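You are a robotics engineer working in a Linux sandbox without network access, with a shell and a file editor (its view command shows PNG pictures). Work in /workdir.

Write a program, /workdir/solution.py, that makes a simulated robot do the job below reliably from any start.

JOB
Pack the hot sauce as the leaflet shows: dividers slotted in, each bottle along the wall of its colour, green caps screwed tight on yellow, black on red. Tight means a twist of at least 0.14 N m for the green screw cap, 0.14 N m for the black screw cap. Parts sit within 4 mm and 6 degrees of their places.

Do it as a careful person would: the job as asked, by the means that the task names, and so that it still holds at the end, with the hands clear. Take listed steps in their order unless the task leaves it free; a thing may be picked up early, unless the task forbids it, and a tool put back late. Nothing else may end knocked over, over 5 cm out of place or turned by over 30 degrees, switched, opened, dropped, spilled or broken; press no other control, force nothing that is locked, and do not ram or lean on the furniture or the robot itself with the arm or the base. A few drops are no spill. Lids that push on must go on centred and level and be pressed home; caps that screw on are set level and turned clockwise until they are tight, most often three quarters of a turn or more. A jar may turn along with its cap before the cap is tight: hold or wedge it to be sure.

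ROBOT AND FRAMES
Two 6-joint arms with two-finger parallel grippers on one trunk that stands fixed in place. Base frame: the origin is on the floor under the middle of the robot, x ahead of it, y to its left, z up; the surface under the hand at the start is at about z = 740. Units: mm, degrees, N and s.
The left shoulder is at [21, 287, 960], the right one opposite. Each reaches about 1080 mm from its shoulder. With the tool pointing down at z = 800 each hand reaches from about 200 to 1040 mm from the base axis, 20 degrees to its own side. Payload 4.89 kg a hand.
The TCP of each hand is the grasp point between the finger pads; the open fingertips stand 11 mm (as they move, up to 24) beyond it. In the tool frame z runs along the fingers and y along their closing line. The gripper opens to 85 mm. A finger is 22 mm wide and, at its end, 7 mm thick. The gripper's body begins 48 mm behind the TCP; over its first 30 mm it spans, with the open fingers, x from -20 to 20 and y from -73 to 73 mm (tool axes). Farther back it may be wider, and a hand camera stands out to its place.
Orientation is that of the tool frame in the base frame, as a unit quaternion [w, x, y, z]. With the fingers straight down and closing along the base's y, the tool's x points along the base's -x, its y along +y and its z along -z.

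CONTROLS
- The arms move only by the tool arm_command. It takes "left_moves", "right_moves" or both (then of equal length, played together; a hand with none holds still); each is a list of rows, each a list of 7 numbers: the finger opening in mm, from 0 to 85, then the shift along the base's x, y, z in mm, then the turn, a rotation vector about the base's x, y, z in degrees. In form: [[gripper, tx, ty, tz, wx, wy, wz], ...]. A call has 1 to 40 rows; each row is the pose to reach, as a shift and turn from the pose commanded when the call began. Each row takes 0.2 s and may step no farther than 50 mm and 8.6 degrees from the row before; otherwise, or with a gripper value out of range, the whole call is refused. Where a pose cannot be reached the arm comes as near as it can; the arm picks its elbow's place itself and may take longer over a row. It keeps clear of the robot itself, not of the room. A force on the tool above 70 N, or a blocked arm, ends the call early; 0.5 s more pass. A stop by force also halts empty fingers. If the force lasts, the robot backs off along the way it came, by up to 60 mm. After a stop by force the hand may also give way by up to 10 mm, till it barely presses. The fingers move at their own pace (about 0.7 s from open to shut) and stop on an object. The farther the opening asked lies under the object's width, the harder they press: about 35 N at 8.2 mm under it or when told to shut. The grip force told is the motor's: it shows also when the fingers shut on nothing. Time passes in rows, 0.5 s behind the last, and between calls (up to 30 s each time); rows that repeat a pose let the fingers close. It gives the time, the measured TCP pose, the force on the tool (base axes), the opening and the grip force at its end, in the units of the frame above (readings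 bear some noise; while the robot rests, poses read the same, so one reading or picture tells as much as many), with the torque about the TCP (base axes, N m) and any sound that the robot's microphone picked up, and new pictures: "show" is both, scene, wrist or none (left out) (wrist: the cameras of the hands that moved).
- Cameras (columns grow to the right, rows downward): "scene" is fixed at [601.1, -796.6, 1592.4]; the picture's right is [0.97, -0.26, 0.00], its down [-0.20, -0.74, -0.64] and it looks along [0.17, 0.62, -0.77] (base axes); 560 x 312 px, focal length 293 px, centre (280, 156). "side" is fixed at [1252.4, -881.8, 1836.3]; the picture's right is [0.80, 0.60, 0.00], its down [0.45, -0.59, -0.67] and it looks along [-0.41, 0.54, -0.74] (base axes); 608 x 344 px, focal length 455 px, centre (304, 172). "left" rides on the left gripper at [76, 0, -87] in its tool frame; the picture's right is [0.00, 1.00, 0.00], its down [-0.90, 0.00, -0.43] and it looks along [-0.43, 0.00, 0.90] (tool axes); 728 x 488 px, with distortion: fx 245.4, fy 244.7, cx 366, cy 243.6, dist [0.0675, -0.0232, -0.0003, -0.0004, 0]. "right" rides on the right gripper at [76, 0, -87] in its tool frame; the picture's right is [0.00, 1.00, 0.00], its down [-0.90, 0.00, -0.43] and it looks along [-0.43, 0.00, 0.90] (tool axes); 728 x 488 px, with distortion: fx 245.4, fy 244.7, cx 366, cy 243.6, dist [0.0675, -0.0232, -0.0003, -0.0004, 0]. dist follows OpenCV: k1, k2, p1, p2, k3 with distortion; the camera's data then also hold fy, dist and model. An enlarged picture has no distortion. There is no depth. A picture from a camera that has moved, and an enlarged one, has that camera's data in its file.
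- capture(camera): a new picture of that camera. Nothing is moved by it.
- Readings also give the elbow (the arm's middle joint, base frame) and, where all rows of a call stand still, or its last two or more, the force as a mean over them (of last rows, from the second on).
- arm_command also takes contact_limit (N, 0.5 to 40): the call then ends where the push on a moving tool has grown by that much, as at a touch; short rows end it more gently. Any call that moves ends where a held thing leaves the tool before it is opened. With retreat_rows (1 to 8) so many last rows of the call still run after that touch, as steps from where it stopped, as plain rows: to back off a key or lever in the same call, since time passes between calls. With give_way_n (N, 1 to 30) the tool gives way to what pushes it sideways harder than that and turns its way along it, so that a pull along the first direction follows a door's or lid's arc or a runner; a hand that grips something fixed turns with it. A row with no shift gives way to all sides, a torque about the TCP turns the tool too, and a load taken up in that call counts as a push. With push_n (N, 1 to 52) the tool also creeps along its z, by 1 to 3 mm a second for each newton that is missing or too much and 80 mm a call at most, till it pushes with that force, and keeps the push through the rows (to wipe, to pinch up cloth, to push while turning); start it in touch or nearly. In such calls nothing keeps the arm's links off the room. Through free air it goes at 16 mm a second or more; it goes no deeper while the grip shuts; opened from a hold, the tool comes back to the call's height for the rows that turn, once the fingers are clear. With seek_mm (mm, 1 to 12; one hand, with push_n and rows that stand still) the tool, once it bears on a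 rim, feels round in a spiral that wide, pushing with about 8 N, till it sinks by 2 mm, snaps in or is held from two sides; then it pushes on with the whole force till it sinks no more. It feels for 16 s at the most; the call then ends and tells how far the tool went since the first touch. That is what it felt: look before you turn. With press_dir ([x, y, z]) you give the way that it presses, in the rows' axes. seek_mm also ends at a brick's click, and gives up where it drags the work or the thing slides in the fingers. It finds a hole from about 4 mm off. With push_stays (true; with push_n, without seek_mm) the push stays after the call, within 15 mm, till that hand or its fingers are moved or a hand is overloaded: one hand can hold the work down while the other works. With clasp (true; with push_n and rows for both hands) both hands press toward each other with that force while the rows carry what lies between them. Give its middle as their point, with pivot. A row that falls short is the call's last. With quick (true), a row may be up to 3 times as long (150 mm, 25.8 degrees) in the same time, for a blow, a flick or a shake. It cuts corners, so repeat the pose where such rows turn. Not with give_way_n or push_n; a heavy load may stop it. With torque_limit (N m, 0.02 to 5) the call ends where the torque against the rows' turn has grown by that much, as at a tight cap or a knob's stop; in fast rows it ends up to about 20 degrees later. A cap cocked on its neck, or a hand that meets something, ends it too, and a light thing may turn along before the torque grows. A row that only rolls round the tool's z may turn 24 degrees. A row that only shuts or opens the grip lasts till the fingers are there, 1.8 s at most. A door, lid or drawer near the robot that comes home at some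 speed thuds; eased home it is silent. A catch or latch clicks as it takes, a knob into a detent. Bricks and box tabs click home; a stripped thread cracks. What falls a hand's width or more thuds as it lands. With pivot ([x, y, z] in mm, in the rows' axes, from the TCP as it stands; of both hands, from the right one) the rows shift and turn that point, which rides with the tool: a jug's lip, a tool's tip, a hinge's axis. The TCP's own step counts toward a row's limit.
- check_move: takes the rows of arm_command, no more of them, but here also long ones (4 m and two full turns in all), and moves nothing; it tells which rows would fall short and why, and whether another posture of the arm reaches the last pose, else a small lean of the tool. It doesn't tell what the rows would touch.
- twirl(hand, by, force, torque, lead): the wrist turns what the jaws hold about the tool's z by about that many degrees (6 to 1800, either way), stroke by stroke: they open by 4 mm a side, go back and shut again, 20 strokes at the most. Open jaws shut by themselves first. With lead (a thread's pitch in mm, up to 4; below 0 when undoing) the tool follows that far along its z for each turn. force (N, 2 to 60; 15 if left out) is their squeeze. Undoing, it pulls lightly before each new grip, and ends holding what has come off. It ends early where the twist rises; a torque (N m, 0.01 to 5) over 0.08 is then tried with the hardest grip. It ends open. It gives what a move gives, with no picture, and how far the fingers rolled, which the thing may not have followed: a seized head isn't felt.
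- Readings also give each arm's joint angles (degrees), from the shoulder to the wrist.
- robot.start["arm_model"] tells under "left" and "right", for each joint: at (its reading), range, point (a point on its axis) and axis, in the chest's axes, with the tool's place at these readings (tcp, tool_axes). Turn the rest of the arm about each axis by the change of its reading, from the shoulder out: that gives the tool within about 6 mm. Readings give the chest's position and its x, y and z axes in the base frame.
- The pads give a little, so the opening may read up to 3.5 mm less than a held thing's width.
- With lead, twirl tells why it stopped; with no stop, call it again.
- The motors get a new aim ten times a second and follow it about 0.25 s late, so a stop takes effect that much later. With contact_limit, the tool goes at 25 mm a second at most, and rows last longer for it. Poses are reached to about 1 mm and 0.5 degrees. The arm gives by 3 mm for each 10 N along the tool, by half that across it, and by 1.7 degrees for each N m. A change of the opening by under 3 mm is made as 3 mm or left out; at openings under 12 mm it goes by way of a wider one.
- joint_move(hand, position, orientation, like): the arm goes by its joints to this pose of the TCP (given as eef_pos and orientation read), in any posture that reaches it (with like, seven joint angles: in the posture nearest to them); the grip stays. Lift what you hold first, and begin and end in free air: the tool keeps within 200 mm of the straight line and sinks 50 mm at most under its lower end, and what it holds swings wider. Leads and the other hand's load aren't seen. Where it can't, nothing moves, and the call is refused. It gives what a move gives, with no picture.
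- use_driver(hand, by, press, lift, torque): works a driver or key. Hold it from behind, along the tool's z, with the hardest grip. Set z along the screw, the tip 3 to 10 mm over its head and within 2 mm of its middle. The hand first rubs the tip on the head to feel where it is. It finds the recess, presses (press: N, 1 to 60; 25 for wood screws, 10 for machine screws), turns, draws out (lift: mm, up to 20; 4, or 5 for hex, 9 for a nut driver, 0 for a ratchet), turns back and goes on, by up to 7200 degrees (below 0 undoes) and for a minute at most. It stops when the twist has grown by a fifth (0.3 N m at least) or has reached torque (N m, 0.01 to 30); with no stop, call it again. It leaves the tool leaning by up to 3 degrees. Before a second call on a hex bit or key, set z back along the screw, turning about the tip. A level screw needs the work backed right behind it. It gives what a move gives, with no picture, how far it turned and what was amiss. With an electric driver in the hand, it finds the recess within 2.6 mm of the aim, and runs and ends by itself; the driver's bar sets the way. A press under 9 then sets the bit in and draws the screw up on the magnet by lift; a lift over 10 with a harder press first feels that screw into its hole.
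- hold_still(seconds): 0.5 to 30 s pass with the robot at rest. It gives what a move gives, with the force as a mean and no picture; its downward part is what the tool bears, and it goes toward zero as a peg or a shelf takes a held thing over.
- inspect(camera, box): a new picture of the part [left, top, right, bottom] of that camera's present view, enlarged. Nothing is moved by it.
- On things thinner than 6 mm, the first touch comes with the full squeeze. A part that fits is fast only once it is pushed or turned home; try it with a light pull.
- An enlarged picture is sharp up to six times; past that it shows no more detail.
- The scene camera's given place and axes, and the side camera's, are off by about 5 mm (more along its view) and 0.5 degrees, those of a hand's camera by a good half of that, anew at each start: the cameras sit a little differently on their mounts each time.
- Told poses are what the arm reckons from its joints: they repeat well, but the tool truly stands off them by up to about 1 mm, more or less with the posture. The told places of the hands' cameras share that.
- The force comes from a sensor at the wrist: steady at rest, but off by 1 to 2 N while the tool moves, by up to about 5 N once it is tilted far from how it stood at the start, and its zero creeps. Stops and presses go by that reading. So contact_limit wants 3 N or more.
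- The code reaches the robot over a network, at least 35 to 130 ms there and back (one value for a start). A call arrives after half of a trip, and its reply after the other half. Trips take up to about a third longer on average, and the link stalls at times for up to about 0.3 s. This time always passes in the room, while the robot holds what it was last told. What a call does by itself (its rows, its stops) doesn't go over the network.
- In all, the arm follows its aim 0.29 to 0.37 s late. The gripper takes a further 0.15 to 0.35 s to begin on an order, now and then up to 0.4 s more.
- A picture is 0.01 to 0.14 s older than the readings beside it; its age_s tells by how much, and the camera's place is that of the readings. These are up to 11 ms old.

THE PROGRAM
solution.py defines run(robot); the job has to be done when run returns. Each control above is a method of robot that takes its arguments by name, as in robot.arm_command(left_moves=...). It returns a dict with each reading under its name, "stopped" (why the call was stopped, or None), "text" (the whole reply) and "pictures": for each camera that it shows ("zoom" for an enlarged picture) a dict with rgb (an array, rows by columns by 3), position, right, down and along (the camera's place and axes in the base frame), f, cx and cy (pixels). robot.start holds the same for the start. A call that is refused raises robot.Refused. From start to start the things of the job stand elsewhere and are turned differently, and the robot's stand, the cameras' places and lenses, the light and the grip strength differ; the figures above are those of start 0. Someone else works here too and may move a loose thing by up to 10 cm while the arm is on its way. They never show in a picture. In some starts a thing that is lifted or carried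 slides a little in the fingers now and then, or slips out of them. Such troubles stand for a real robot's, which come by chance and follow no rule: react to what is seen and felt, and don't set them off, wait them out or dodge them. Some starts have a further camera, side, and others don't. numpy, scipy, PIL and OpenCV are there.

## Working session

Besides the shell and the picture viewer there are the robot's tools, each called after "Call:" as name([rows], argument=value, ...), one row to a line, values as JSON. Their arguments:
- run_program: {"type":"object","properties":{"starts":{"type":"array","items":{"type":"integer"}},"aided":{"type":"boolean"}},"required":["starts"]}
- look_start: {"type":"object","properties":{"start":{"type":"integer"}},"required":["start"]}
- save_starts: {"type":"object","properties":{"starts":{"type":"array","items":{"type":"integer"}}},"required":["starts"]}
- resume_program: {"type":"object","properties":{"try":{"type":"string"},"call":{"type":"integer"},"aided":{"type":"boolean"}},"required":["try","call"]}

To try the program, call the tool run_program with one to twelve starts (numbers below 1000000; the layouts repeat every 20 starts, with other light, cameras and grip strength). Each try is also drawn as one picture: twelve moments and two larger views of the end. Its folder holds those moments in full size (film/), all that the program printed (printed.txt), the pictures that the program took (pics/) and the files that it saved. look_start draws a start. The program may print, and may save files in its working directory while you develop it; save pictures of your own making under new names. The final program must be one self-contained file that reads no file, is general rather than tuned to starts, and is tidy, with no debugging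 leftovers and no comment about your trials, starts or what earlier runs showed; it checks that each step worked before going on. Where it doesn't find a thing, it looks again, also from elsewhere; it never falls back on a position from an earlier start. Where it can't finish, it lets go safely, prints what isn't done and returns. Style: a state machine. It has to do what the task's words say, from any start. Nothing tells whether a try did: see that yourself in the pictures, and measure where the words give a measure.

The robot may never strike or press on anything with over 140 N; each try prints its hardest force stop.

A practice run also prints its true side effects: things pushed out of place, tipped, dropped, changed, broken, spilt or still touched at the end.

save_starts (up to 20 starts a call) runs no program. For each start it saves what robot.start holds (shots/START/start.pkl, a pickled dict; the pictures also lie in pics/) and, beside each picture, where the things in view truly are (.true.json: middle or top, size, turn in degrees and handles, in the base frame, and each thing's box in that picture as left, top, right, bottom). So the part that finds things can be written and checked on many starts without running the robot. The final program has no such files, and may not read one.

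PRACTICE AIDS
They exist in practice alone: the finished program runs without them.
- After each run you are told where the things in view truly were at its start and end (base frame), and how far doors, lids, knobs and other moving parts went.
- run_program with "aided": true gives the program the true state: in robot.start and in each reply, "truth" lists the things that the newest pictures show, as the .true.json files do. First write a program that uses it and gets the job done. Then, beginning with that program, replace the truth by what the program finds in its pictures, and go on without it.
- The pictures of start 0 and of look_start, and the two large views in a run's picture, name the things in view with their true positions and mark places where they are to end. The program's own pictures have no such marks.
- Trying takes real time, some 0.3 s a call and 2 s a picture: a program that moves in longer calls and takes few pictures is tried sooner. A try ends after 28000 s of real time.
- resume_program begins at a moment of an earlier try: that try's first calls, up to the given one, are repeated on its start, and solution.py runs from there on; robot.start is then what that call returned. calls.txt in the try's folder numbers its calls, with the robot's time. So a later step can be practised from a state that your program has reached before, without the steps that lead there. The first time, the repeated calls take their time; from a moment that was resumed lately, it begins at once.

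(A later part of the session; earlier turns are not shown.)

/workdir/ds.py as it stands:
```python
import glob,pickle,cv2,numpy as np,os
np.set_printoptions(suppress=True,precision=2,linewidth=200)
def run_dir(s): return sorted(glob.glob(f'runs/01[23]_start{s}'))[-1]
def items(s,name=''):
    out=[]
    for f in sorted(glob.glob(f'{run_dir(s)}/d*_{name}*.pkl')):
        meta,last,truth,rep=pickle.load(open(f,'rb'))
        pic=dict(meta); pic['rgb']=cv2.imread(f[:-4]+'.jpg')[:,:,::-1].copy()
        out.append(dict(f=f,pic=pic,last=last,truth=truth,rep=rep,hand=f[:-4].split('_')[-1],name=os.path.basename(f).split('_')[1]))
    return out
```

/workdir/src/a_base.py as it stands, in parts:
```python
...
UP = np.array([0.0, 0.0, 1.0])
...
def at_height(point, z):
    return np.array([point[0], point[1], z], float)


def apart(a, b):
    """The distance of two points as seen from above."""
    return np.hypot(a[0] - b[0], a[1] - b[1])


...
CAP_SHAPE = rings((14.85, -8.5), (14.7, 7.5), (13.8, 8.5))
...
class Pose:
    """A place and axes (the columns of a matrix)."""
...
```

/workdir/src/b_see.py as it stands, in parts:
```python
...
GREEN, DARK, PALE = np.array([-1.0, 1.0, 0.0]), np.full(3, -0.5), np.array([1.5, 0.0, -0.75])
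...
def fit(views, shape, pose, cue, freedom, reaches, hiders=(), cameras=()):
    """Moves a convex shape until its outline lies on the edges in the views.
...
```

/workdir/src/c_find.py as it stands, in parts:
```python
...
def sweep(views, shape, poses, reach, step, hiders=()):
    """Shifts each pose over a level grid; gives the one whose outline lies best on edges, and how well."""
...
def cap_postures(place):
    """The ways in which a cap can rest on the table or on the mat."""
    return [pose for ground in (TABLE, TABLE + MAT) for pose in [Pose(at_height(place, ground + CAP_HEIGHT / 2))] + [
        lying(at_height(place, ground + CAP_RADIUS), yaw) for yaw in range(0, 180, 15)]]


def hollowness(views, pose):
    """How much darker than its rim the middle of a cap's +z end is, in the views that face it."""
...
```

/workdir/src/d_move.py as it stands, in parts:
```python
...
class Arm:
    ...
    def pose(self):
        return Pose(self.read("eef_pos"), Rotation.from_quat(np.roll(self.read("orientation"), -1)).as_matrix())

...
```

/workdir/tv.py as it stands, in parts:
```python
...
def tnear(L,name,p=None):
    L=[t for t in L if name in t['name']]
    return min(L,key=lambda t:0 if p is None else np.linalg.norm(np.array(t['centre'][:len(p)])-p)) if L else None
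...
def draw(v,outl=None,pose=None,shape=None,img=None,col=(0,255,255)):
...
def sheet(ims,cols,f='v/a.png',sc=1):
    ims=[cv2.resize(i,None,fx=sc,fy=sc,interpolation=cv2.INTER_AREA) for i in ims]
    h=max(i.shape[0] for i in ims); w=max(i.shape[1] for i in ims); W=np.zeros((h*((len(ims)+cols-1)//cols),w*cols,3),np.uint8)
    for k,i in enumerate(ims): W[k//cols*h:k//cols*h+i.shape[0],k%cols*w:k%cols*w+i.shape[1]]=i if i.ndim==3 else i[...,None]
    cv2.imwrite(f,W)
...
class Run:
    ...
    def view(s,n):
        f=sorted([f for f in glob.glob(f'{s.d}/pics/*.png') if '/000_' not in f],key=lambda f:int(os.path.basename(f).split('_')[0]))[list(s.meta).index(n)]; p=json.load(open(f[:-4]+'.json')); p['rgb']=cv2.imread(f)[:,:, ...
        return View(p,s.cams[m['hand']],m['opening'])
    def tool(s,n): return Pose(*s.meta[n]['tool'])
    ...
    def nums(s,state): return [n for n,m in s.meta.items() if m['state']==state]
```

```bash
cd /workdir && cat dev_tail.py build.sh x_caps.py && cat tv.py t27.py t28.py ed.py sm.py; ls
```

```text
# ---- DEV ONLY
import time as _t, traceback as _tb
np.set_printoptions(suppress=True, precision=1, linewidth=200)
_LOG=open('log.txt','w')
def L(*a): print(*a,file=_LOG,flush=True)
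class Proxy:
    def __init__(s,r): s.r=r; s.start=r.start; s.Refused=r.Refused; s.truth=r.start.get('truth') or []; s.n=0; s.pics=0; s.t=0
    def __getattr__(s,k):
        f=getattr(s.r,k)
        def g(**kw):
            s.n+=1; r=f(**kw); s.t=r.get('time_s',s.t)
            if r.get('pictures'):
                s.pics+=1
                if r.get('truth') is not None: s.truth=r['truth']
            if 'heard' in r['text']: L('   heard',[l for l in r['text'].split('\n') if 'heard' in l])
            return r
        return g
def TN(name,p):
    T=[t for t in PX.truth if name in t['name']]
    return min(T,key=lambda t:np.linalg.norm(np.array(t['centre'])-p)) if T else None
def ERR(name,pose):
    t=TN(name,pose.place)
    return '' if t is None else f"err {pose.place-t['centre']} yaw {wrap(pose.yaw-t['yaw'],180):.1f} ttilt {t['tilt']}"
def hook(cls,name,after,before=None):
    f=getattr(cls,name) if not isinstance(cls,dict) else cls[name]
    def g(*a,**k):
        if before: before(*a,**k)
        r=f(*a,**k)
        if after: after(r,*a,**k)
        return r
    g.__name__=name
    if isinstance(cls,dict): cls[name]=g
    else: setattr(cls,name,g)
LAST={}
hook(globals(),'fit',lambda r,*a,**k:LAST.update(q=round(float(r[1]),2)))
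def _st(n):
    hook(Job,n,None,lambda j:LAST.update(state=n) or L(f'[{PX.n} t{PX.t:.0f} p{PX.pics} cpu{_t.process_time():.0f}] {n}',j.problem if n=='recover' else ''))
for n in 'get_bearings survey find_dividers choose approach take set_down insert check_seat set_on screw tighten recover give_up finish'.split(): _st(n)
def _things(r,j,*a):
    L('   carton',j.carton.place,round(j.carton.yaw,1),'things',[f'{t} {t.pose.place.round()} {t.pose.tilt:.0f}' for t in j.things])
hook(Job,'find_dividers',_things)
def _plan(r,j):
    t=j.transfer
    if r.__name__=='approach': L('   plan',t.thing,t.thing.pose.place,t.arm.name,'lean',t.grip.lean,'roll %.0f'%t.arm.roll(t.pick),'->',t.seat.local.place if t.seat else ('spot',t.goal.place,round(t.goal.tilt)))
hook(Job,'choose',_plan)
hook(Job,'measure',lambda r,j,arm,th:L('   measure',th,LAST['q'],None if r is None else (r.place-th.pose.place,ERR(th.kind,r))))
hook(Job,'look_at_carton',lambda r,j,*a:L('   carton',LAST['q'],ERR('carton',j.carton)))
hook(Job,'look_in_hand',lambda r,j:L('   inhand',LAST['q'],j.transfer.hold.place-j.transfer.grip.hold.place,ERR(j.transfer.thing.kind,j.transfer.arm.pose*j.transfer.hold)))
hook(Arm,'feel_down',lambda r,a,g,f:L('   feel',r,'at',a.pose.place,'above goal %.1f'%(a.pose.place[2]-g.place[2])))
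hook(Job,'twist',lambda r,j,*a,**k:L('   twist',a,k,'-> %.0f'%(LAST['roll']-j.transfer.arm.roll(j.transfer.arm.pose)),r,'z %.1f'%j.transfer.arm.pose.place[2],'F',j.transfer.arm.read('force'),'Tz %.3f'%j.transfer.arm.read('torque')[2]),lambda j,*a,**k:LAST.update(roll=j.transfer.arm.roll(j.transfer.arm.pose)))
hook(Arm,'set_grip',lambda r,a,o:L('   held %.1f %.0f'%(a.read('opening'),a.read('grasp_force')),a.read('force')) if o==0 else None)
hook(Arm,'press',lambda r,a,g:L('   press F',a.read('force'),'at',a.pose.place,'Tz %.3f'%a.read('torque')[2]))
def evaluate():
    T=PX.r.capture(camera='scene').get('truth')
    if not T: return
    c=[t for t in T if 'carton' in t['name']][0]; C=Pose(c['centre'],yawed(c['yaw'])); o=[]; bad=0
    for s in leaflet():
        K=[t for t in T if s.sort in t['name'] and s.kind in t['name']]
        if not K: o.append('?'); continue
        t=min(K,key=lambda t:np.linalg.norm(C.local(t['centre'])-s.local.place)); e=C.local(t['centre'])-s.local.place
        o.append('%.1f,%.1f,%.1f'%tuple(e)+(' t%d'%t['tilt'] if t['tilt'] else '')); bad+=np.linalg.norm(e)>3.5
    L('EVAL bad',bad,'|'.join(o))
import pickle as _pk
META={}
def _look(v,arm,*a):
    META[PX.n]=dict(hand=arm.name,opening=v.opening,tool=(arm.pose.place,arm.pose.axes),mount=arm.camera.mount.copy(),truth=PX.truth,state=LAST.get('state'),
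        carton=None if JOB.carton is None else (JOB.carton.place,JOB.carton.axes))
    L('   pic',PX.n,arm.name,arm.pose.place.round()) if LAST.get('state') not in('get_bearings','survey') else None
hook(Arm,'look',_look)
def run(robot):
    global PX,JOB
    PX=Proxy(robot); JOB=j=Job(PX)
    try: j.run()
    except Exception: L(_tb.format_exc()); print('CRASH',_tb.format_exc()[-600:])
    evaluate()
    _pk.dump((META,{a.name:(a.camera.mount,a.camera.tint) for a in j.arms}),open('meta.pkl','wb'))
    L(f'end calls {PX.n} t {PX.t} pics {PX.pics}')
#!/bin/bash
cd /workdir; cat src/[a-z]_*.py > solution.py; for f in "$@"; do cat $f >> solution.py; done; python3 -c "import ast;ast.parse(open('solution.py').read())" && wc -l solution.py

_gf=grips_for
def carry(j,th,goals,grips):
    global grips_for
    grips_for=lambda t:grips
    j.transfer=t=j.plan(th,None,goals); grips_for=_gf
    if not t: L('   no plan',th); return False
    L('   stage',th,t.arm.name,t.grip.lean,t.goal.place,t.goal.tilt)
    t.arm.set_grip(t.grip.opening); j.travel(t.arm,t.hover)
    LAST['state']='hover'; t.arm.look(Pose(th.pose.place)(corners((64,64,20))))
    tr=TN('cap',th.pose.place); L('   truth',tr['centre'],tr['tilt'],'off',np.array(tr['centre'])-th.pose.place)
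    if apart(tr['centre'],th.pose.place)>2.5:
        th.pose=Pose(at_height(tr['centre'],th.pose.place[2]),th.pose.axes)
        return carry(j,th,goals,grips)
    j.take(); j.set_down(); return True
def stage(j):
    j.get_bearings(); j.find_dividers()
    dark=j.chart.layer(TABLE,lambda rgb:has_colour(rgb,'grey')&(rgb.mean(-1)<0.5))[0]
    G=j.chart.points(TABLE+3)[::4,::4][j.chart.disc(dark,20)[::4,::4]>0.9]; G=np.array([g for g in G if apart(g,j.carton.place)<230])
    rng=np.random.default_rng(int(j.carton.yaw+180)); out=[]
    want={'black':[('mat',(0,90,180)[rng.integers(3)]),('table',180),('table',90)],'green':[('table',180),('table',90)]}
    for th in [t for t in j.things if t.kind=='cap']:
        if not want[th.sort]: continue
        where,tilt=want[th.sort].pop(0)
        try:
            M=G[cdist(G[:,:2],j.obstacles(th)[:,:2]).min(1)>35] if len(G) else G
            final=list(M[rng.permutation(len(M))[:12]]) if where=='mat' and len(M) else j.free_spots(th,j.seats[-6:])
            if tilt==0: carry(j,th,[Pose(s+UP*8.5) for s in final],_gf(th))
            else:
                ok=carry(j,th,[lying(s+UP*15,y+rng.uniform(0,45)) for s in (final if tilt==90 else j.free_spots(th,j.seats[-6:])) for y in range(0,360,45)],[Grip(0,l,b,45,29.4) for l,b in((30,23),(-30,23),(45,25),(-45,25))])
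                if ok and tilt==180: carry(j,th,[Pose(s+UP*8.5,DOWN) for s in final],[Grip(0,l,22,45,29.4) for l in(135,-135,150,-150)])
        except Trouble as e:
            L('   stage trouble',e); j.free_hands()
        out.append(th)
    LAST['state']='survey'; j.overview()
    for th in out:
        tr=TN('cap',th.pose.place); LAST['state']='around'; j.look_around(at_height(th.pose.place,752),80)
        tr=TN('cap',th.pose.place); L('   staged',th,th.pose.place,round(th.pose.tilt),'truth',tr['centre'],tr['tilt'])
        STAGED.append((th.sort,th.pose.place,th.pose.axes,tr))
        if th.pose.tilt<45 or th.pose.tilt>135:
            arm=min(j.arms,key=lambda a:apart(a.base,th.pose.place)); arm.set_grip(45.0); LAST['state']='hover'
            j.look_from(arm,Pose(th.pose.place+UP*47,DOWN),th.pose.place+corners((64,64,20)))
STAGED=[]
def run(robot):
    global PX,JOB
    PX=Proxy(robot); JOB=j=Job(PX)
    try: stage(j)
    except Exception: L(_tb.format_exc()); print('CRASH',_tb.format_exc()[-600:])
    _pk.dump((META,{a.name:(a.camera.mount,a.camera.tint) for a in j.arms}),open('meta.pkl','wb')); _pk.dump(STAGED,open('staged.pkl','wb'))
    L(f'end calls {PX.n} t {PX.t} pics {PX.pics}')
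import sys,time
from ds import *
def src(*names): return ''.join(open(f'/workdir/src/{n}').read() for n in names)
exec(compile(src('a_base.py','b_see.py','c_find.py'),'vis','exec'))
def mkviews(its,cams): return [View(it['pic'],cams[it['hand']],it['last'][it['hand']+'_opening']) for it in its]
def tints(s):
    cams={h:Camera() for h in HANDS}
    G=lattice(np.arange(500,900,8),np.arange(-500,450,8),[740])
    V=mkviews(items(s,'survey'),cams); T={h:[] for h in HANDS}
    for v,it in zip(V,items(s,'survey')):
        c,ok=v.colours(G); T[it['hand']].append(c[ok])
    for h in HANDS: cams[h].tint=np.median(np.vstack(T[h]),0)
    return cams
def tpose(T): return Pose(T['centre'],yawed(T['yaw']))
def tnear(L,name,p=None):
    L=[t for t in L if name in t['name']]
    return min(L,key=lambda t:0 if p is None else np.linalg.norm(np.array(t['centre'][:len(p)])-p)) if L else None
def toolpose(it):
    h=it['hand'];q=it['last'][h+'_orientation']; return Pose(it['last'][h+'_eef_pos'],Rotation.from_quat([*q[1:],q[0]]).as_matrix())
def draw(v,outl=None,pose=None,shape=None,img=None,col=(0,255,255)):
    if img is None: img=np.ascontiguousarray(v.raw[:,:,::-1]).copy()
    if outl is not None and len(outl.own):
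        m=np.abs(outl.misses(pose))
        for p,e,c in zip(outl.found,m,outl.clear): cv2.circle(img,(int(p[0]*16),int(p[1]*16)),24,(255,0,0) if not c else (0,255,0) if e<0.6 else (255,0,255),-1,cv2.LINE_AA,4)
    if shape is not None:
        h=cv2.convexHull(np.float32(v.pixels(pose(shape))))
        cv2.polylines(img,[np.int32(h*16)],True,col,1,cv2.LINE_AA,4)
    return img
def sheet(ims,cols,f='v/a.png',sc=1):
    ims=[cv2.resize(i,None,fx=sc,fy=sc,interpolation=cv2.INTER_AREA) for i in ims]
    h=max(i.shape[0] for i in ims); w=max(i.shape[1] for i in ims); W=np.zeros((h*((len(ims)+cols-1)//cols),w*cols,3),np.uint8)
    for k,i in enumerate(ims): W[k//cols*h:k//cols*h+i.shape[0],k%cols*w:k%cols*w+i.shape[1]]=i if i.ndim==3 else i[...,None]
    cv2.imwrite(f,W)
def loadcal(s):
    c=pickle.load(open('/workdir/calib.pkl','rb'))[s]; cams={h:Camera() for h in HANDS}
    cams['left'].mount,cams['right'].mount,cams['left'].tint,cams['right'].tint=c; return cams
def alltruth(s): return list({(t['name'],tuple(t['centre'])):t for it in items(s,'survey') for t in it['truth']}.values())
def OL(v,shape,pose,cue,reach=1.5,hiders=()): return Outline(v,v.beside(hiders),shape,pose,cue,reach)

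import json
class Run:
    def __init__(s,name):
        s.d=sorted(glob.glob(f'/workdir/runs/{name}*'))[-1]; s.meta,c=pickle.load(open(s.d+'/meta.pkl','rb')); s.cams={h:Camera() for h in c}
        for h in c: s.cams[h].mount,s.cams[h].tint=c[h]
    def view(s,n):
        f=sorted([f for f in glob.glob(f'{s.d}/pics/*.png') if '/000_' not in f],key=lambda f:int(os.path.basename(f).split('_')[0]))[list(s.meta).index(n)]; p=json.load(open(f[:-4]+'.json')); p['rgb']=cv2.imread(f)[:,:,::-1].copy(); m=s.meta[n]
        return View(p,s.cams[m['hand']],m['opening'])
    def tool(s,n): return Pose(*s.meta[n]['tool'])
    def carton(s,n): return Pose(*s.meta[n]['carton'])
    def nums(s,state): return [n for n,m in s.meta.items() if m['state']==state]
from tv import *
ims=[]
for name in sys.argv[1:]:
    R=Run(name); ns=R.nums('survey')[-8:] or R.nums('get_bearings')[:8]; V=[R.view(n) for n in ns]; C=R.carton(R.nums('find_dividers')[0] if ns[0]<10 else ns[0])
    T=list({tuple(t['centre']):t for n in ns for t in R.meta[n]['truth']}.values())
    B=find_board([R.view(n) for n in R.nums('get_bearings')[:8]])
    hid=[C(CARTON_SHAPE),B]+[Pose(t['centre'])(BOTTLE_SHAPE) for t in T if 'bottle' in t['name'] and t['tilt']<10]
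    ch=Chart(V,hiders=hid); tab=find_table(ch); o=[]; t0=time.time()
    sh=ch.layer(TABLE+9,lambda rgb:np.log(rgb.max(-1)+0.03)+3)[0]; im=cv2.cvtColor(np.uint8(np.clip(sh*70,0,255)),cv2.COLOR_GRAY2BGR)
    for sc,p in find_caps(ch,'black'):
            if cv2.pointPolygonTest(tab,(float(p[0]),float(p[1])),True)<-15: continue
            t=tnear(T,'black',at_height(p,750)); d=apart(p,t['centre']); q,sh=sweep([v for v in V if v.shows(v.rays(p[None]))[0]],CAP_SHAPE,cap_postures(p)[::2]+cap_postures(p)[13:14],8,2,hid)
            o.append(f"{sc:.2f}/{sh:.2f}"+(f"[t{t['tilt']}:{q.tilt:.0f} z{t['centre'][2]:.0f} d{apart(q.place,t['centre']):.0f}]" if d<25 else ''))
            px=(int((p[1]-ch.ys[0])/2.5),int((p[0]-ch.xs[0])/2.5)); cv2.circle(im,px,10,(0,255,0) if d<25 else (0,0,255)); cv2.putText(im,str(len(o)),(px[0]+10,px[1]),0,0.4,(255,0,0))
    print(name,' '.join(o[:10]),'%.1fs'%(time.time()-t0)); ims.append(im)
sheet(ims[:4],2)
from tv import *
for name in sys.argv[1:]:
    R=Run(name); ns=R.nums('around'); S=pickle.load(open(R.d+'/staged.pkl','rb'))
    for k,(sort,p,ax,tr) in enumerate(S):
        V=[R.view(n) for n in ns[4*k:4*k+4]]; C=R.carton(ns[0]); hid=[C(CARTON_SHAPE)]; t0=time.time()
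        q,sc=sweep(V,CAP_SHAPE,cap_postures(p+(5,-6,0)),18,2,hid)
        q2,sc2=sweep(V,CAP_SHAPE,[q.moved(UP*z,UP*a) for z in (-3,0,3) for a in ((0,) if q.tilt<9 else (-8,-4,0,4,8))],2.1,0.7,hid)
        print(name[9:],sort,tr['tilt'],'%.2f %.2f'%(sc,sc2),round(q2.tilt),(q2.place-tr['centre']).round(1),'ang %.0f'%angle_between(q2.axes[:,2],ax[:,2]),'hollow %.2f %.2f'%(hollowness(V,q2),hollowness(V,q2*Pose((0,0,0),DOWN))),'%.1fs'%(time.time()-t0))
def sub(p,a,b,n=1):
    p='/workdir/'+p; s=open(p).read(); assert s.count(a)>=1,(p,a); assert n==0 or s.count(a)==1,('many',p,a); open(p,'w').write(s.replace(a,b))
def between(p,a,b,new):
    p='/workdir/'+p; s=open(p).read(); i=s.index(a); j=s.index(b,i+1) if b else len(s); open(p,'w').write(s[:i]+new+s[j:])
import sys,glob,re,numpy as np
for d in sorted([d for a in sys.argv[1:] for d in glob.glob(f'runs/{a}*')],key=lambda d:(d[5:8],int(d.split('start')[1].split('_')[0]))):
    try: Ls=open(d+'/log.txt').read().split('\n')
    except FileNotFoundError: print(d,'no log'); continue
    out=[];plan=''
    for i,l in enumerate(Ls):
        if l.startswith('   plan'): plan=' '.join(l.split()[1:3])
        if '] recover' in l: out.append(f"#{l.split()[0][1:]} {plan}: {l.split('recover')[1].strip()[:60]}")
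        if 'Traceback' in l: out.append('CRASH')
    tw=[re.search(r'-> (-?\d+) (\w+)',l).groups() for l in Ls if l.startswith('   twist') and ', 5)' in l]
    nf=sum(l.startswith('   feel') for l in Ls)
    print(d[5:],Ls[-2][4:],'feels',nf,'tight',' '.join(a+('' if b=='True' else '!') for a,b in tw)); 
    out=[l[:330] for l in Ls if l.startswith('EVAL') and (len(sys.argv)>2 and sys.argv[-1]=='v' or 'bad 0' not in l)]+out
    for o in out[:7]: print('     ',o)
aid_base.py
build.sh
calib.pkl
collect.py
dev_tail.py
ds.py
e1.py
ed.py
lib0.py
mont.py
pics
runs
shots
sm.py
solution.py
src
start0
t1.py
t10.py
t2.py
t20.py
t21.py
t22.py
t23.py
t24.py
t25.py
t26.py
t27.py
t28.py
t3.py
t4.py
t5.py
t6.py
t7.py
t8.py
t9.py
t_col.py
truth_all.py
tv.py
v
x_caps.py
x_tight.py
xb.sh
```

```bash
cd /workdir && cat > t29.py <<'E'
from tv import *
CUE={"green": GREEN, "black": DARK}
for name in sys.argv[1:]:
    R=Run(name); o=[]
    for n in R.nums('hover'):
        v=R.view(n); tool=R.tool(n); t=tnear(R.meta[n]['truth'],'cap',tool.place-UP*45)
        if t is None or apart(t['centre'],tool.place)>40: continue
        col='green' if 'green' in t['name'] else 'black'; p=np.array(t['centre'])+(2,-3,0)
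        st=Pose(at_height(p,748.5)); pose,share=fit([v],CAP_SHAPE,st,CUE[col],(6,6,0,0,0,0),(7,3,1.5))
        q,sc=sweep([v],CAP_SHAPE,cap_postures(p)[:13],9,1.5); u,su=sweep([v],CAP_SHAPE,[st],9,1.5); u,su=sweep([v],CAP_SHAPE,[u],1.5,0.5)
        print(name[9:],col[0],'t%3d z%.0f'%(t['tilt'],t['centre'][2]),'fit %.2f d%.1f'%(share,apart(pose.place,t['centre'])),'| all %.2f t%.0f'%(sc,q.tilt),'| up %.2f d%.1f hol %.2f'%(su,apart(u.place,t['centre']),hollowness([v],u)))
E
python3 t29.py 024_start0 024_start14 024_start19
```

```text
0 g t  0 z748 fit 0.86 d0.6 | all 0.86 t0 | up 0.82 d0.7 hol 0.01
0 g t 90 z755 fit 0.30 d0.9 | all 0.87 t90 | up 0.50 d0.5 hol 0.00
0 g t  0 z748 fit 0.88 d0.7 | all 0.88 t0 | up 0.84 d0.7 hol 0.11
0 b t  0 z748 fit 0.94 d0.8 | all 0.82 t0 | up 0.78 d1.0 hol 0.06
0 b t  0 z748 fit 0.76 d1.1 | all 0.87 t0 | up 0.84 d1.0 hol -0.11
0 b t 90 z755 fit 0.33 d1.4 | all 0.87 t90 | up 0.51 d2.2 hol -0.09
0 b t 90 z755 fit 0.31 d1.2 | all 0.86 t90 | up 0.49 d1.8 hol -0.13
0 b t  0 z748 fit 0.98 d0.1 | all 0.90 t0 | up 0.87 d0.0 hol 0.06
0 g t180 z748 fit 0.96 d1.0 | all 0.83 t0 | up 0.78 d1.0 hol 1.62
0 b t  0 z751 fit 0.63 d1.0 | all 0.60 t0 | up 0.58 d1.8 hol 0.03
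0 b t180 z748 fit 0.98 d0.4 | all 0.85 t0 | up 0.80 d0.5 hol 2.09
14 g t  0 z748 fit 1.00 d1.5 | all 0.87 t0 | up 0.81 d1.1 hol 0.06
14 g t  0 z748 fit 0.94 d1.4 | all 0.89 t0 | up 0.85 d1.6 hol 0.15
14 b t  0 z748 fit 1.00 d1.1 | all 0.87 t0 | up 0.81 d1.5 hol 0.04
14 b t  0 z748 fit 0.98 d1.3 | all 0.89 t0 | up 0.85 d1.6 hol 0.10
14 b t 90 z755 fit 0.43 d6.5 | all 0.90 t0 | up 0.62 d7.6 hol 0.21
14 b t  0 z748 fit 0.97 d1.6 | all 0.90 t0 | up 0.85 d1.8 hol -0.03
14 b t  0 z751 fit 0.76 d0.2 | all 0.62 t0 | up 0.58 d0.0 hol 0.02
14 b t180 z748 fit 1.00 d0.1 | all 0.86 t0 | up 0.82 d0.0 hol 1.85
19 g t  0 z748 fit 0.93 d0.6 | all 0.87 t0 | up 0.82 d0.5 hol -0.01
19 g t  0 z748 fit 0.98 d0.3 | all 0.86 t0 | up 0.82 d0.0 hol -0.06
19 b t  0 z748 fit 1.00 d0.7 | all 0.88 t0 | up 0.86 d0.7 hol 0.07
19 b t  0 z748 fit 0.97 d0.5 | all 0.89 t0 | up 0.86 d0.5 hol 0.04
19 b t 90 z755 fit 0.52 d7.3 | all 0.88 t0 | up 0.62 d7.6 hol 0.07
19 b t 90 z755 fit 0.51 d7.4 | all 0.89 t0 | up 0.61 d7.2 hol 0.02
19 b t180 z748 fit 0.98 d0.5 | all 0.87 t0 | up 0.83 d0.5 hol 2.13
19 b t  0 z748 fit 0.91 d1.1 | all 0.86 t0 | up 0.76 d1.1 hol 0.04
```

```bash
cd /workdir && cat > t30.py <<'E'
from tv import *
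ims=[]
for name in sys.argv[1:]:
    R=Run(name)
    for n in R.nums('hover'):
        v=R.view(n); tool=R.tool(n); t=tnear(R.meta[n]['truth'],'cap',tool.place-UP*45)
        if t is None or apart(t['centre'],tool.place)>40 or t['tilt']!=90: continue
        p=np.array(t['centre'])+(2,-3,0)
        q,sc=sweep([v],CAP_SHAPE,cap_postures(p)[:13],9,1.5); u,su=sweep([v],CAP_SHAPE,cap_postures(p)[:1],9,1.5); print(n,sc,q.tilt,su,(q.place-t['centre']).round(1))
        ims.append(cv2.resize(draw(v,None,u,CAP_SHAPE,draw(v,None,q,CAP_SHAPE),(0,0,255)),(300,300)))
sheet(ims,3)
E
python3 t30.py 024_start0 024_start14 024_start19
```

```text
62 0.8718528151512146 89.99999999999999 0.7034446001052856 [0.5 0.  0. ]
111 0.8690394759178162 89.99999999999999 0.7468878030776978 [-1.  0.  0.]
113 0.8604199290275574 89.99999999999999 0.7417058944702148 [-1.  0.  0.]
100 0.8974091410636902 0.0 0.8974091410636902 [-1.   6.  -6.5]
97 0.8809447884559631 0.0 0.8809447884559631 [ 6.5  3.  -6.5]
99 0.8858499526977539 0.0 0.8858499526977539 [ 6.5  4.5 -6.5]
```

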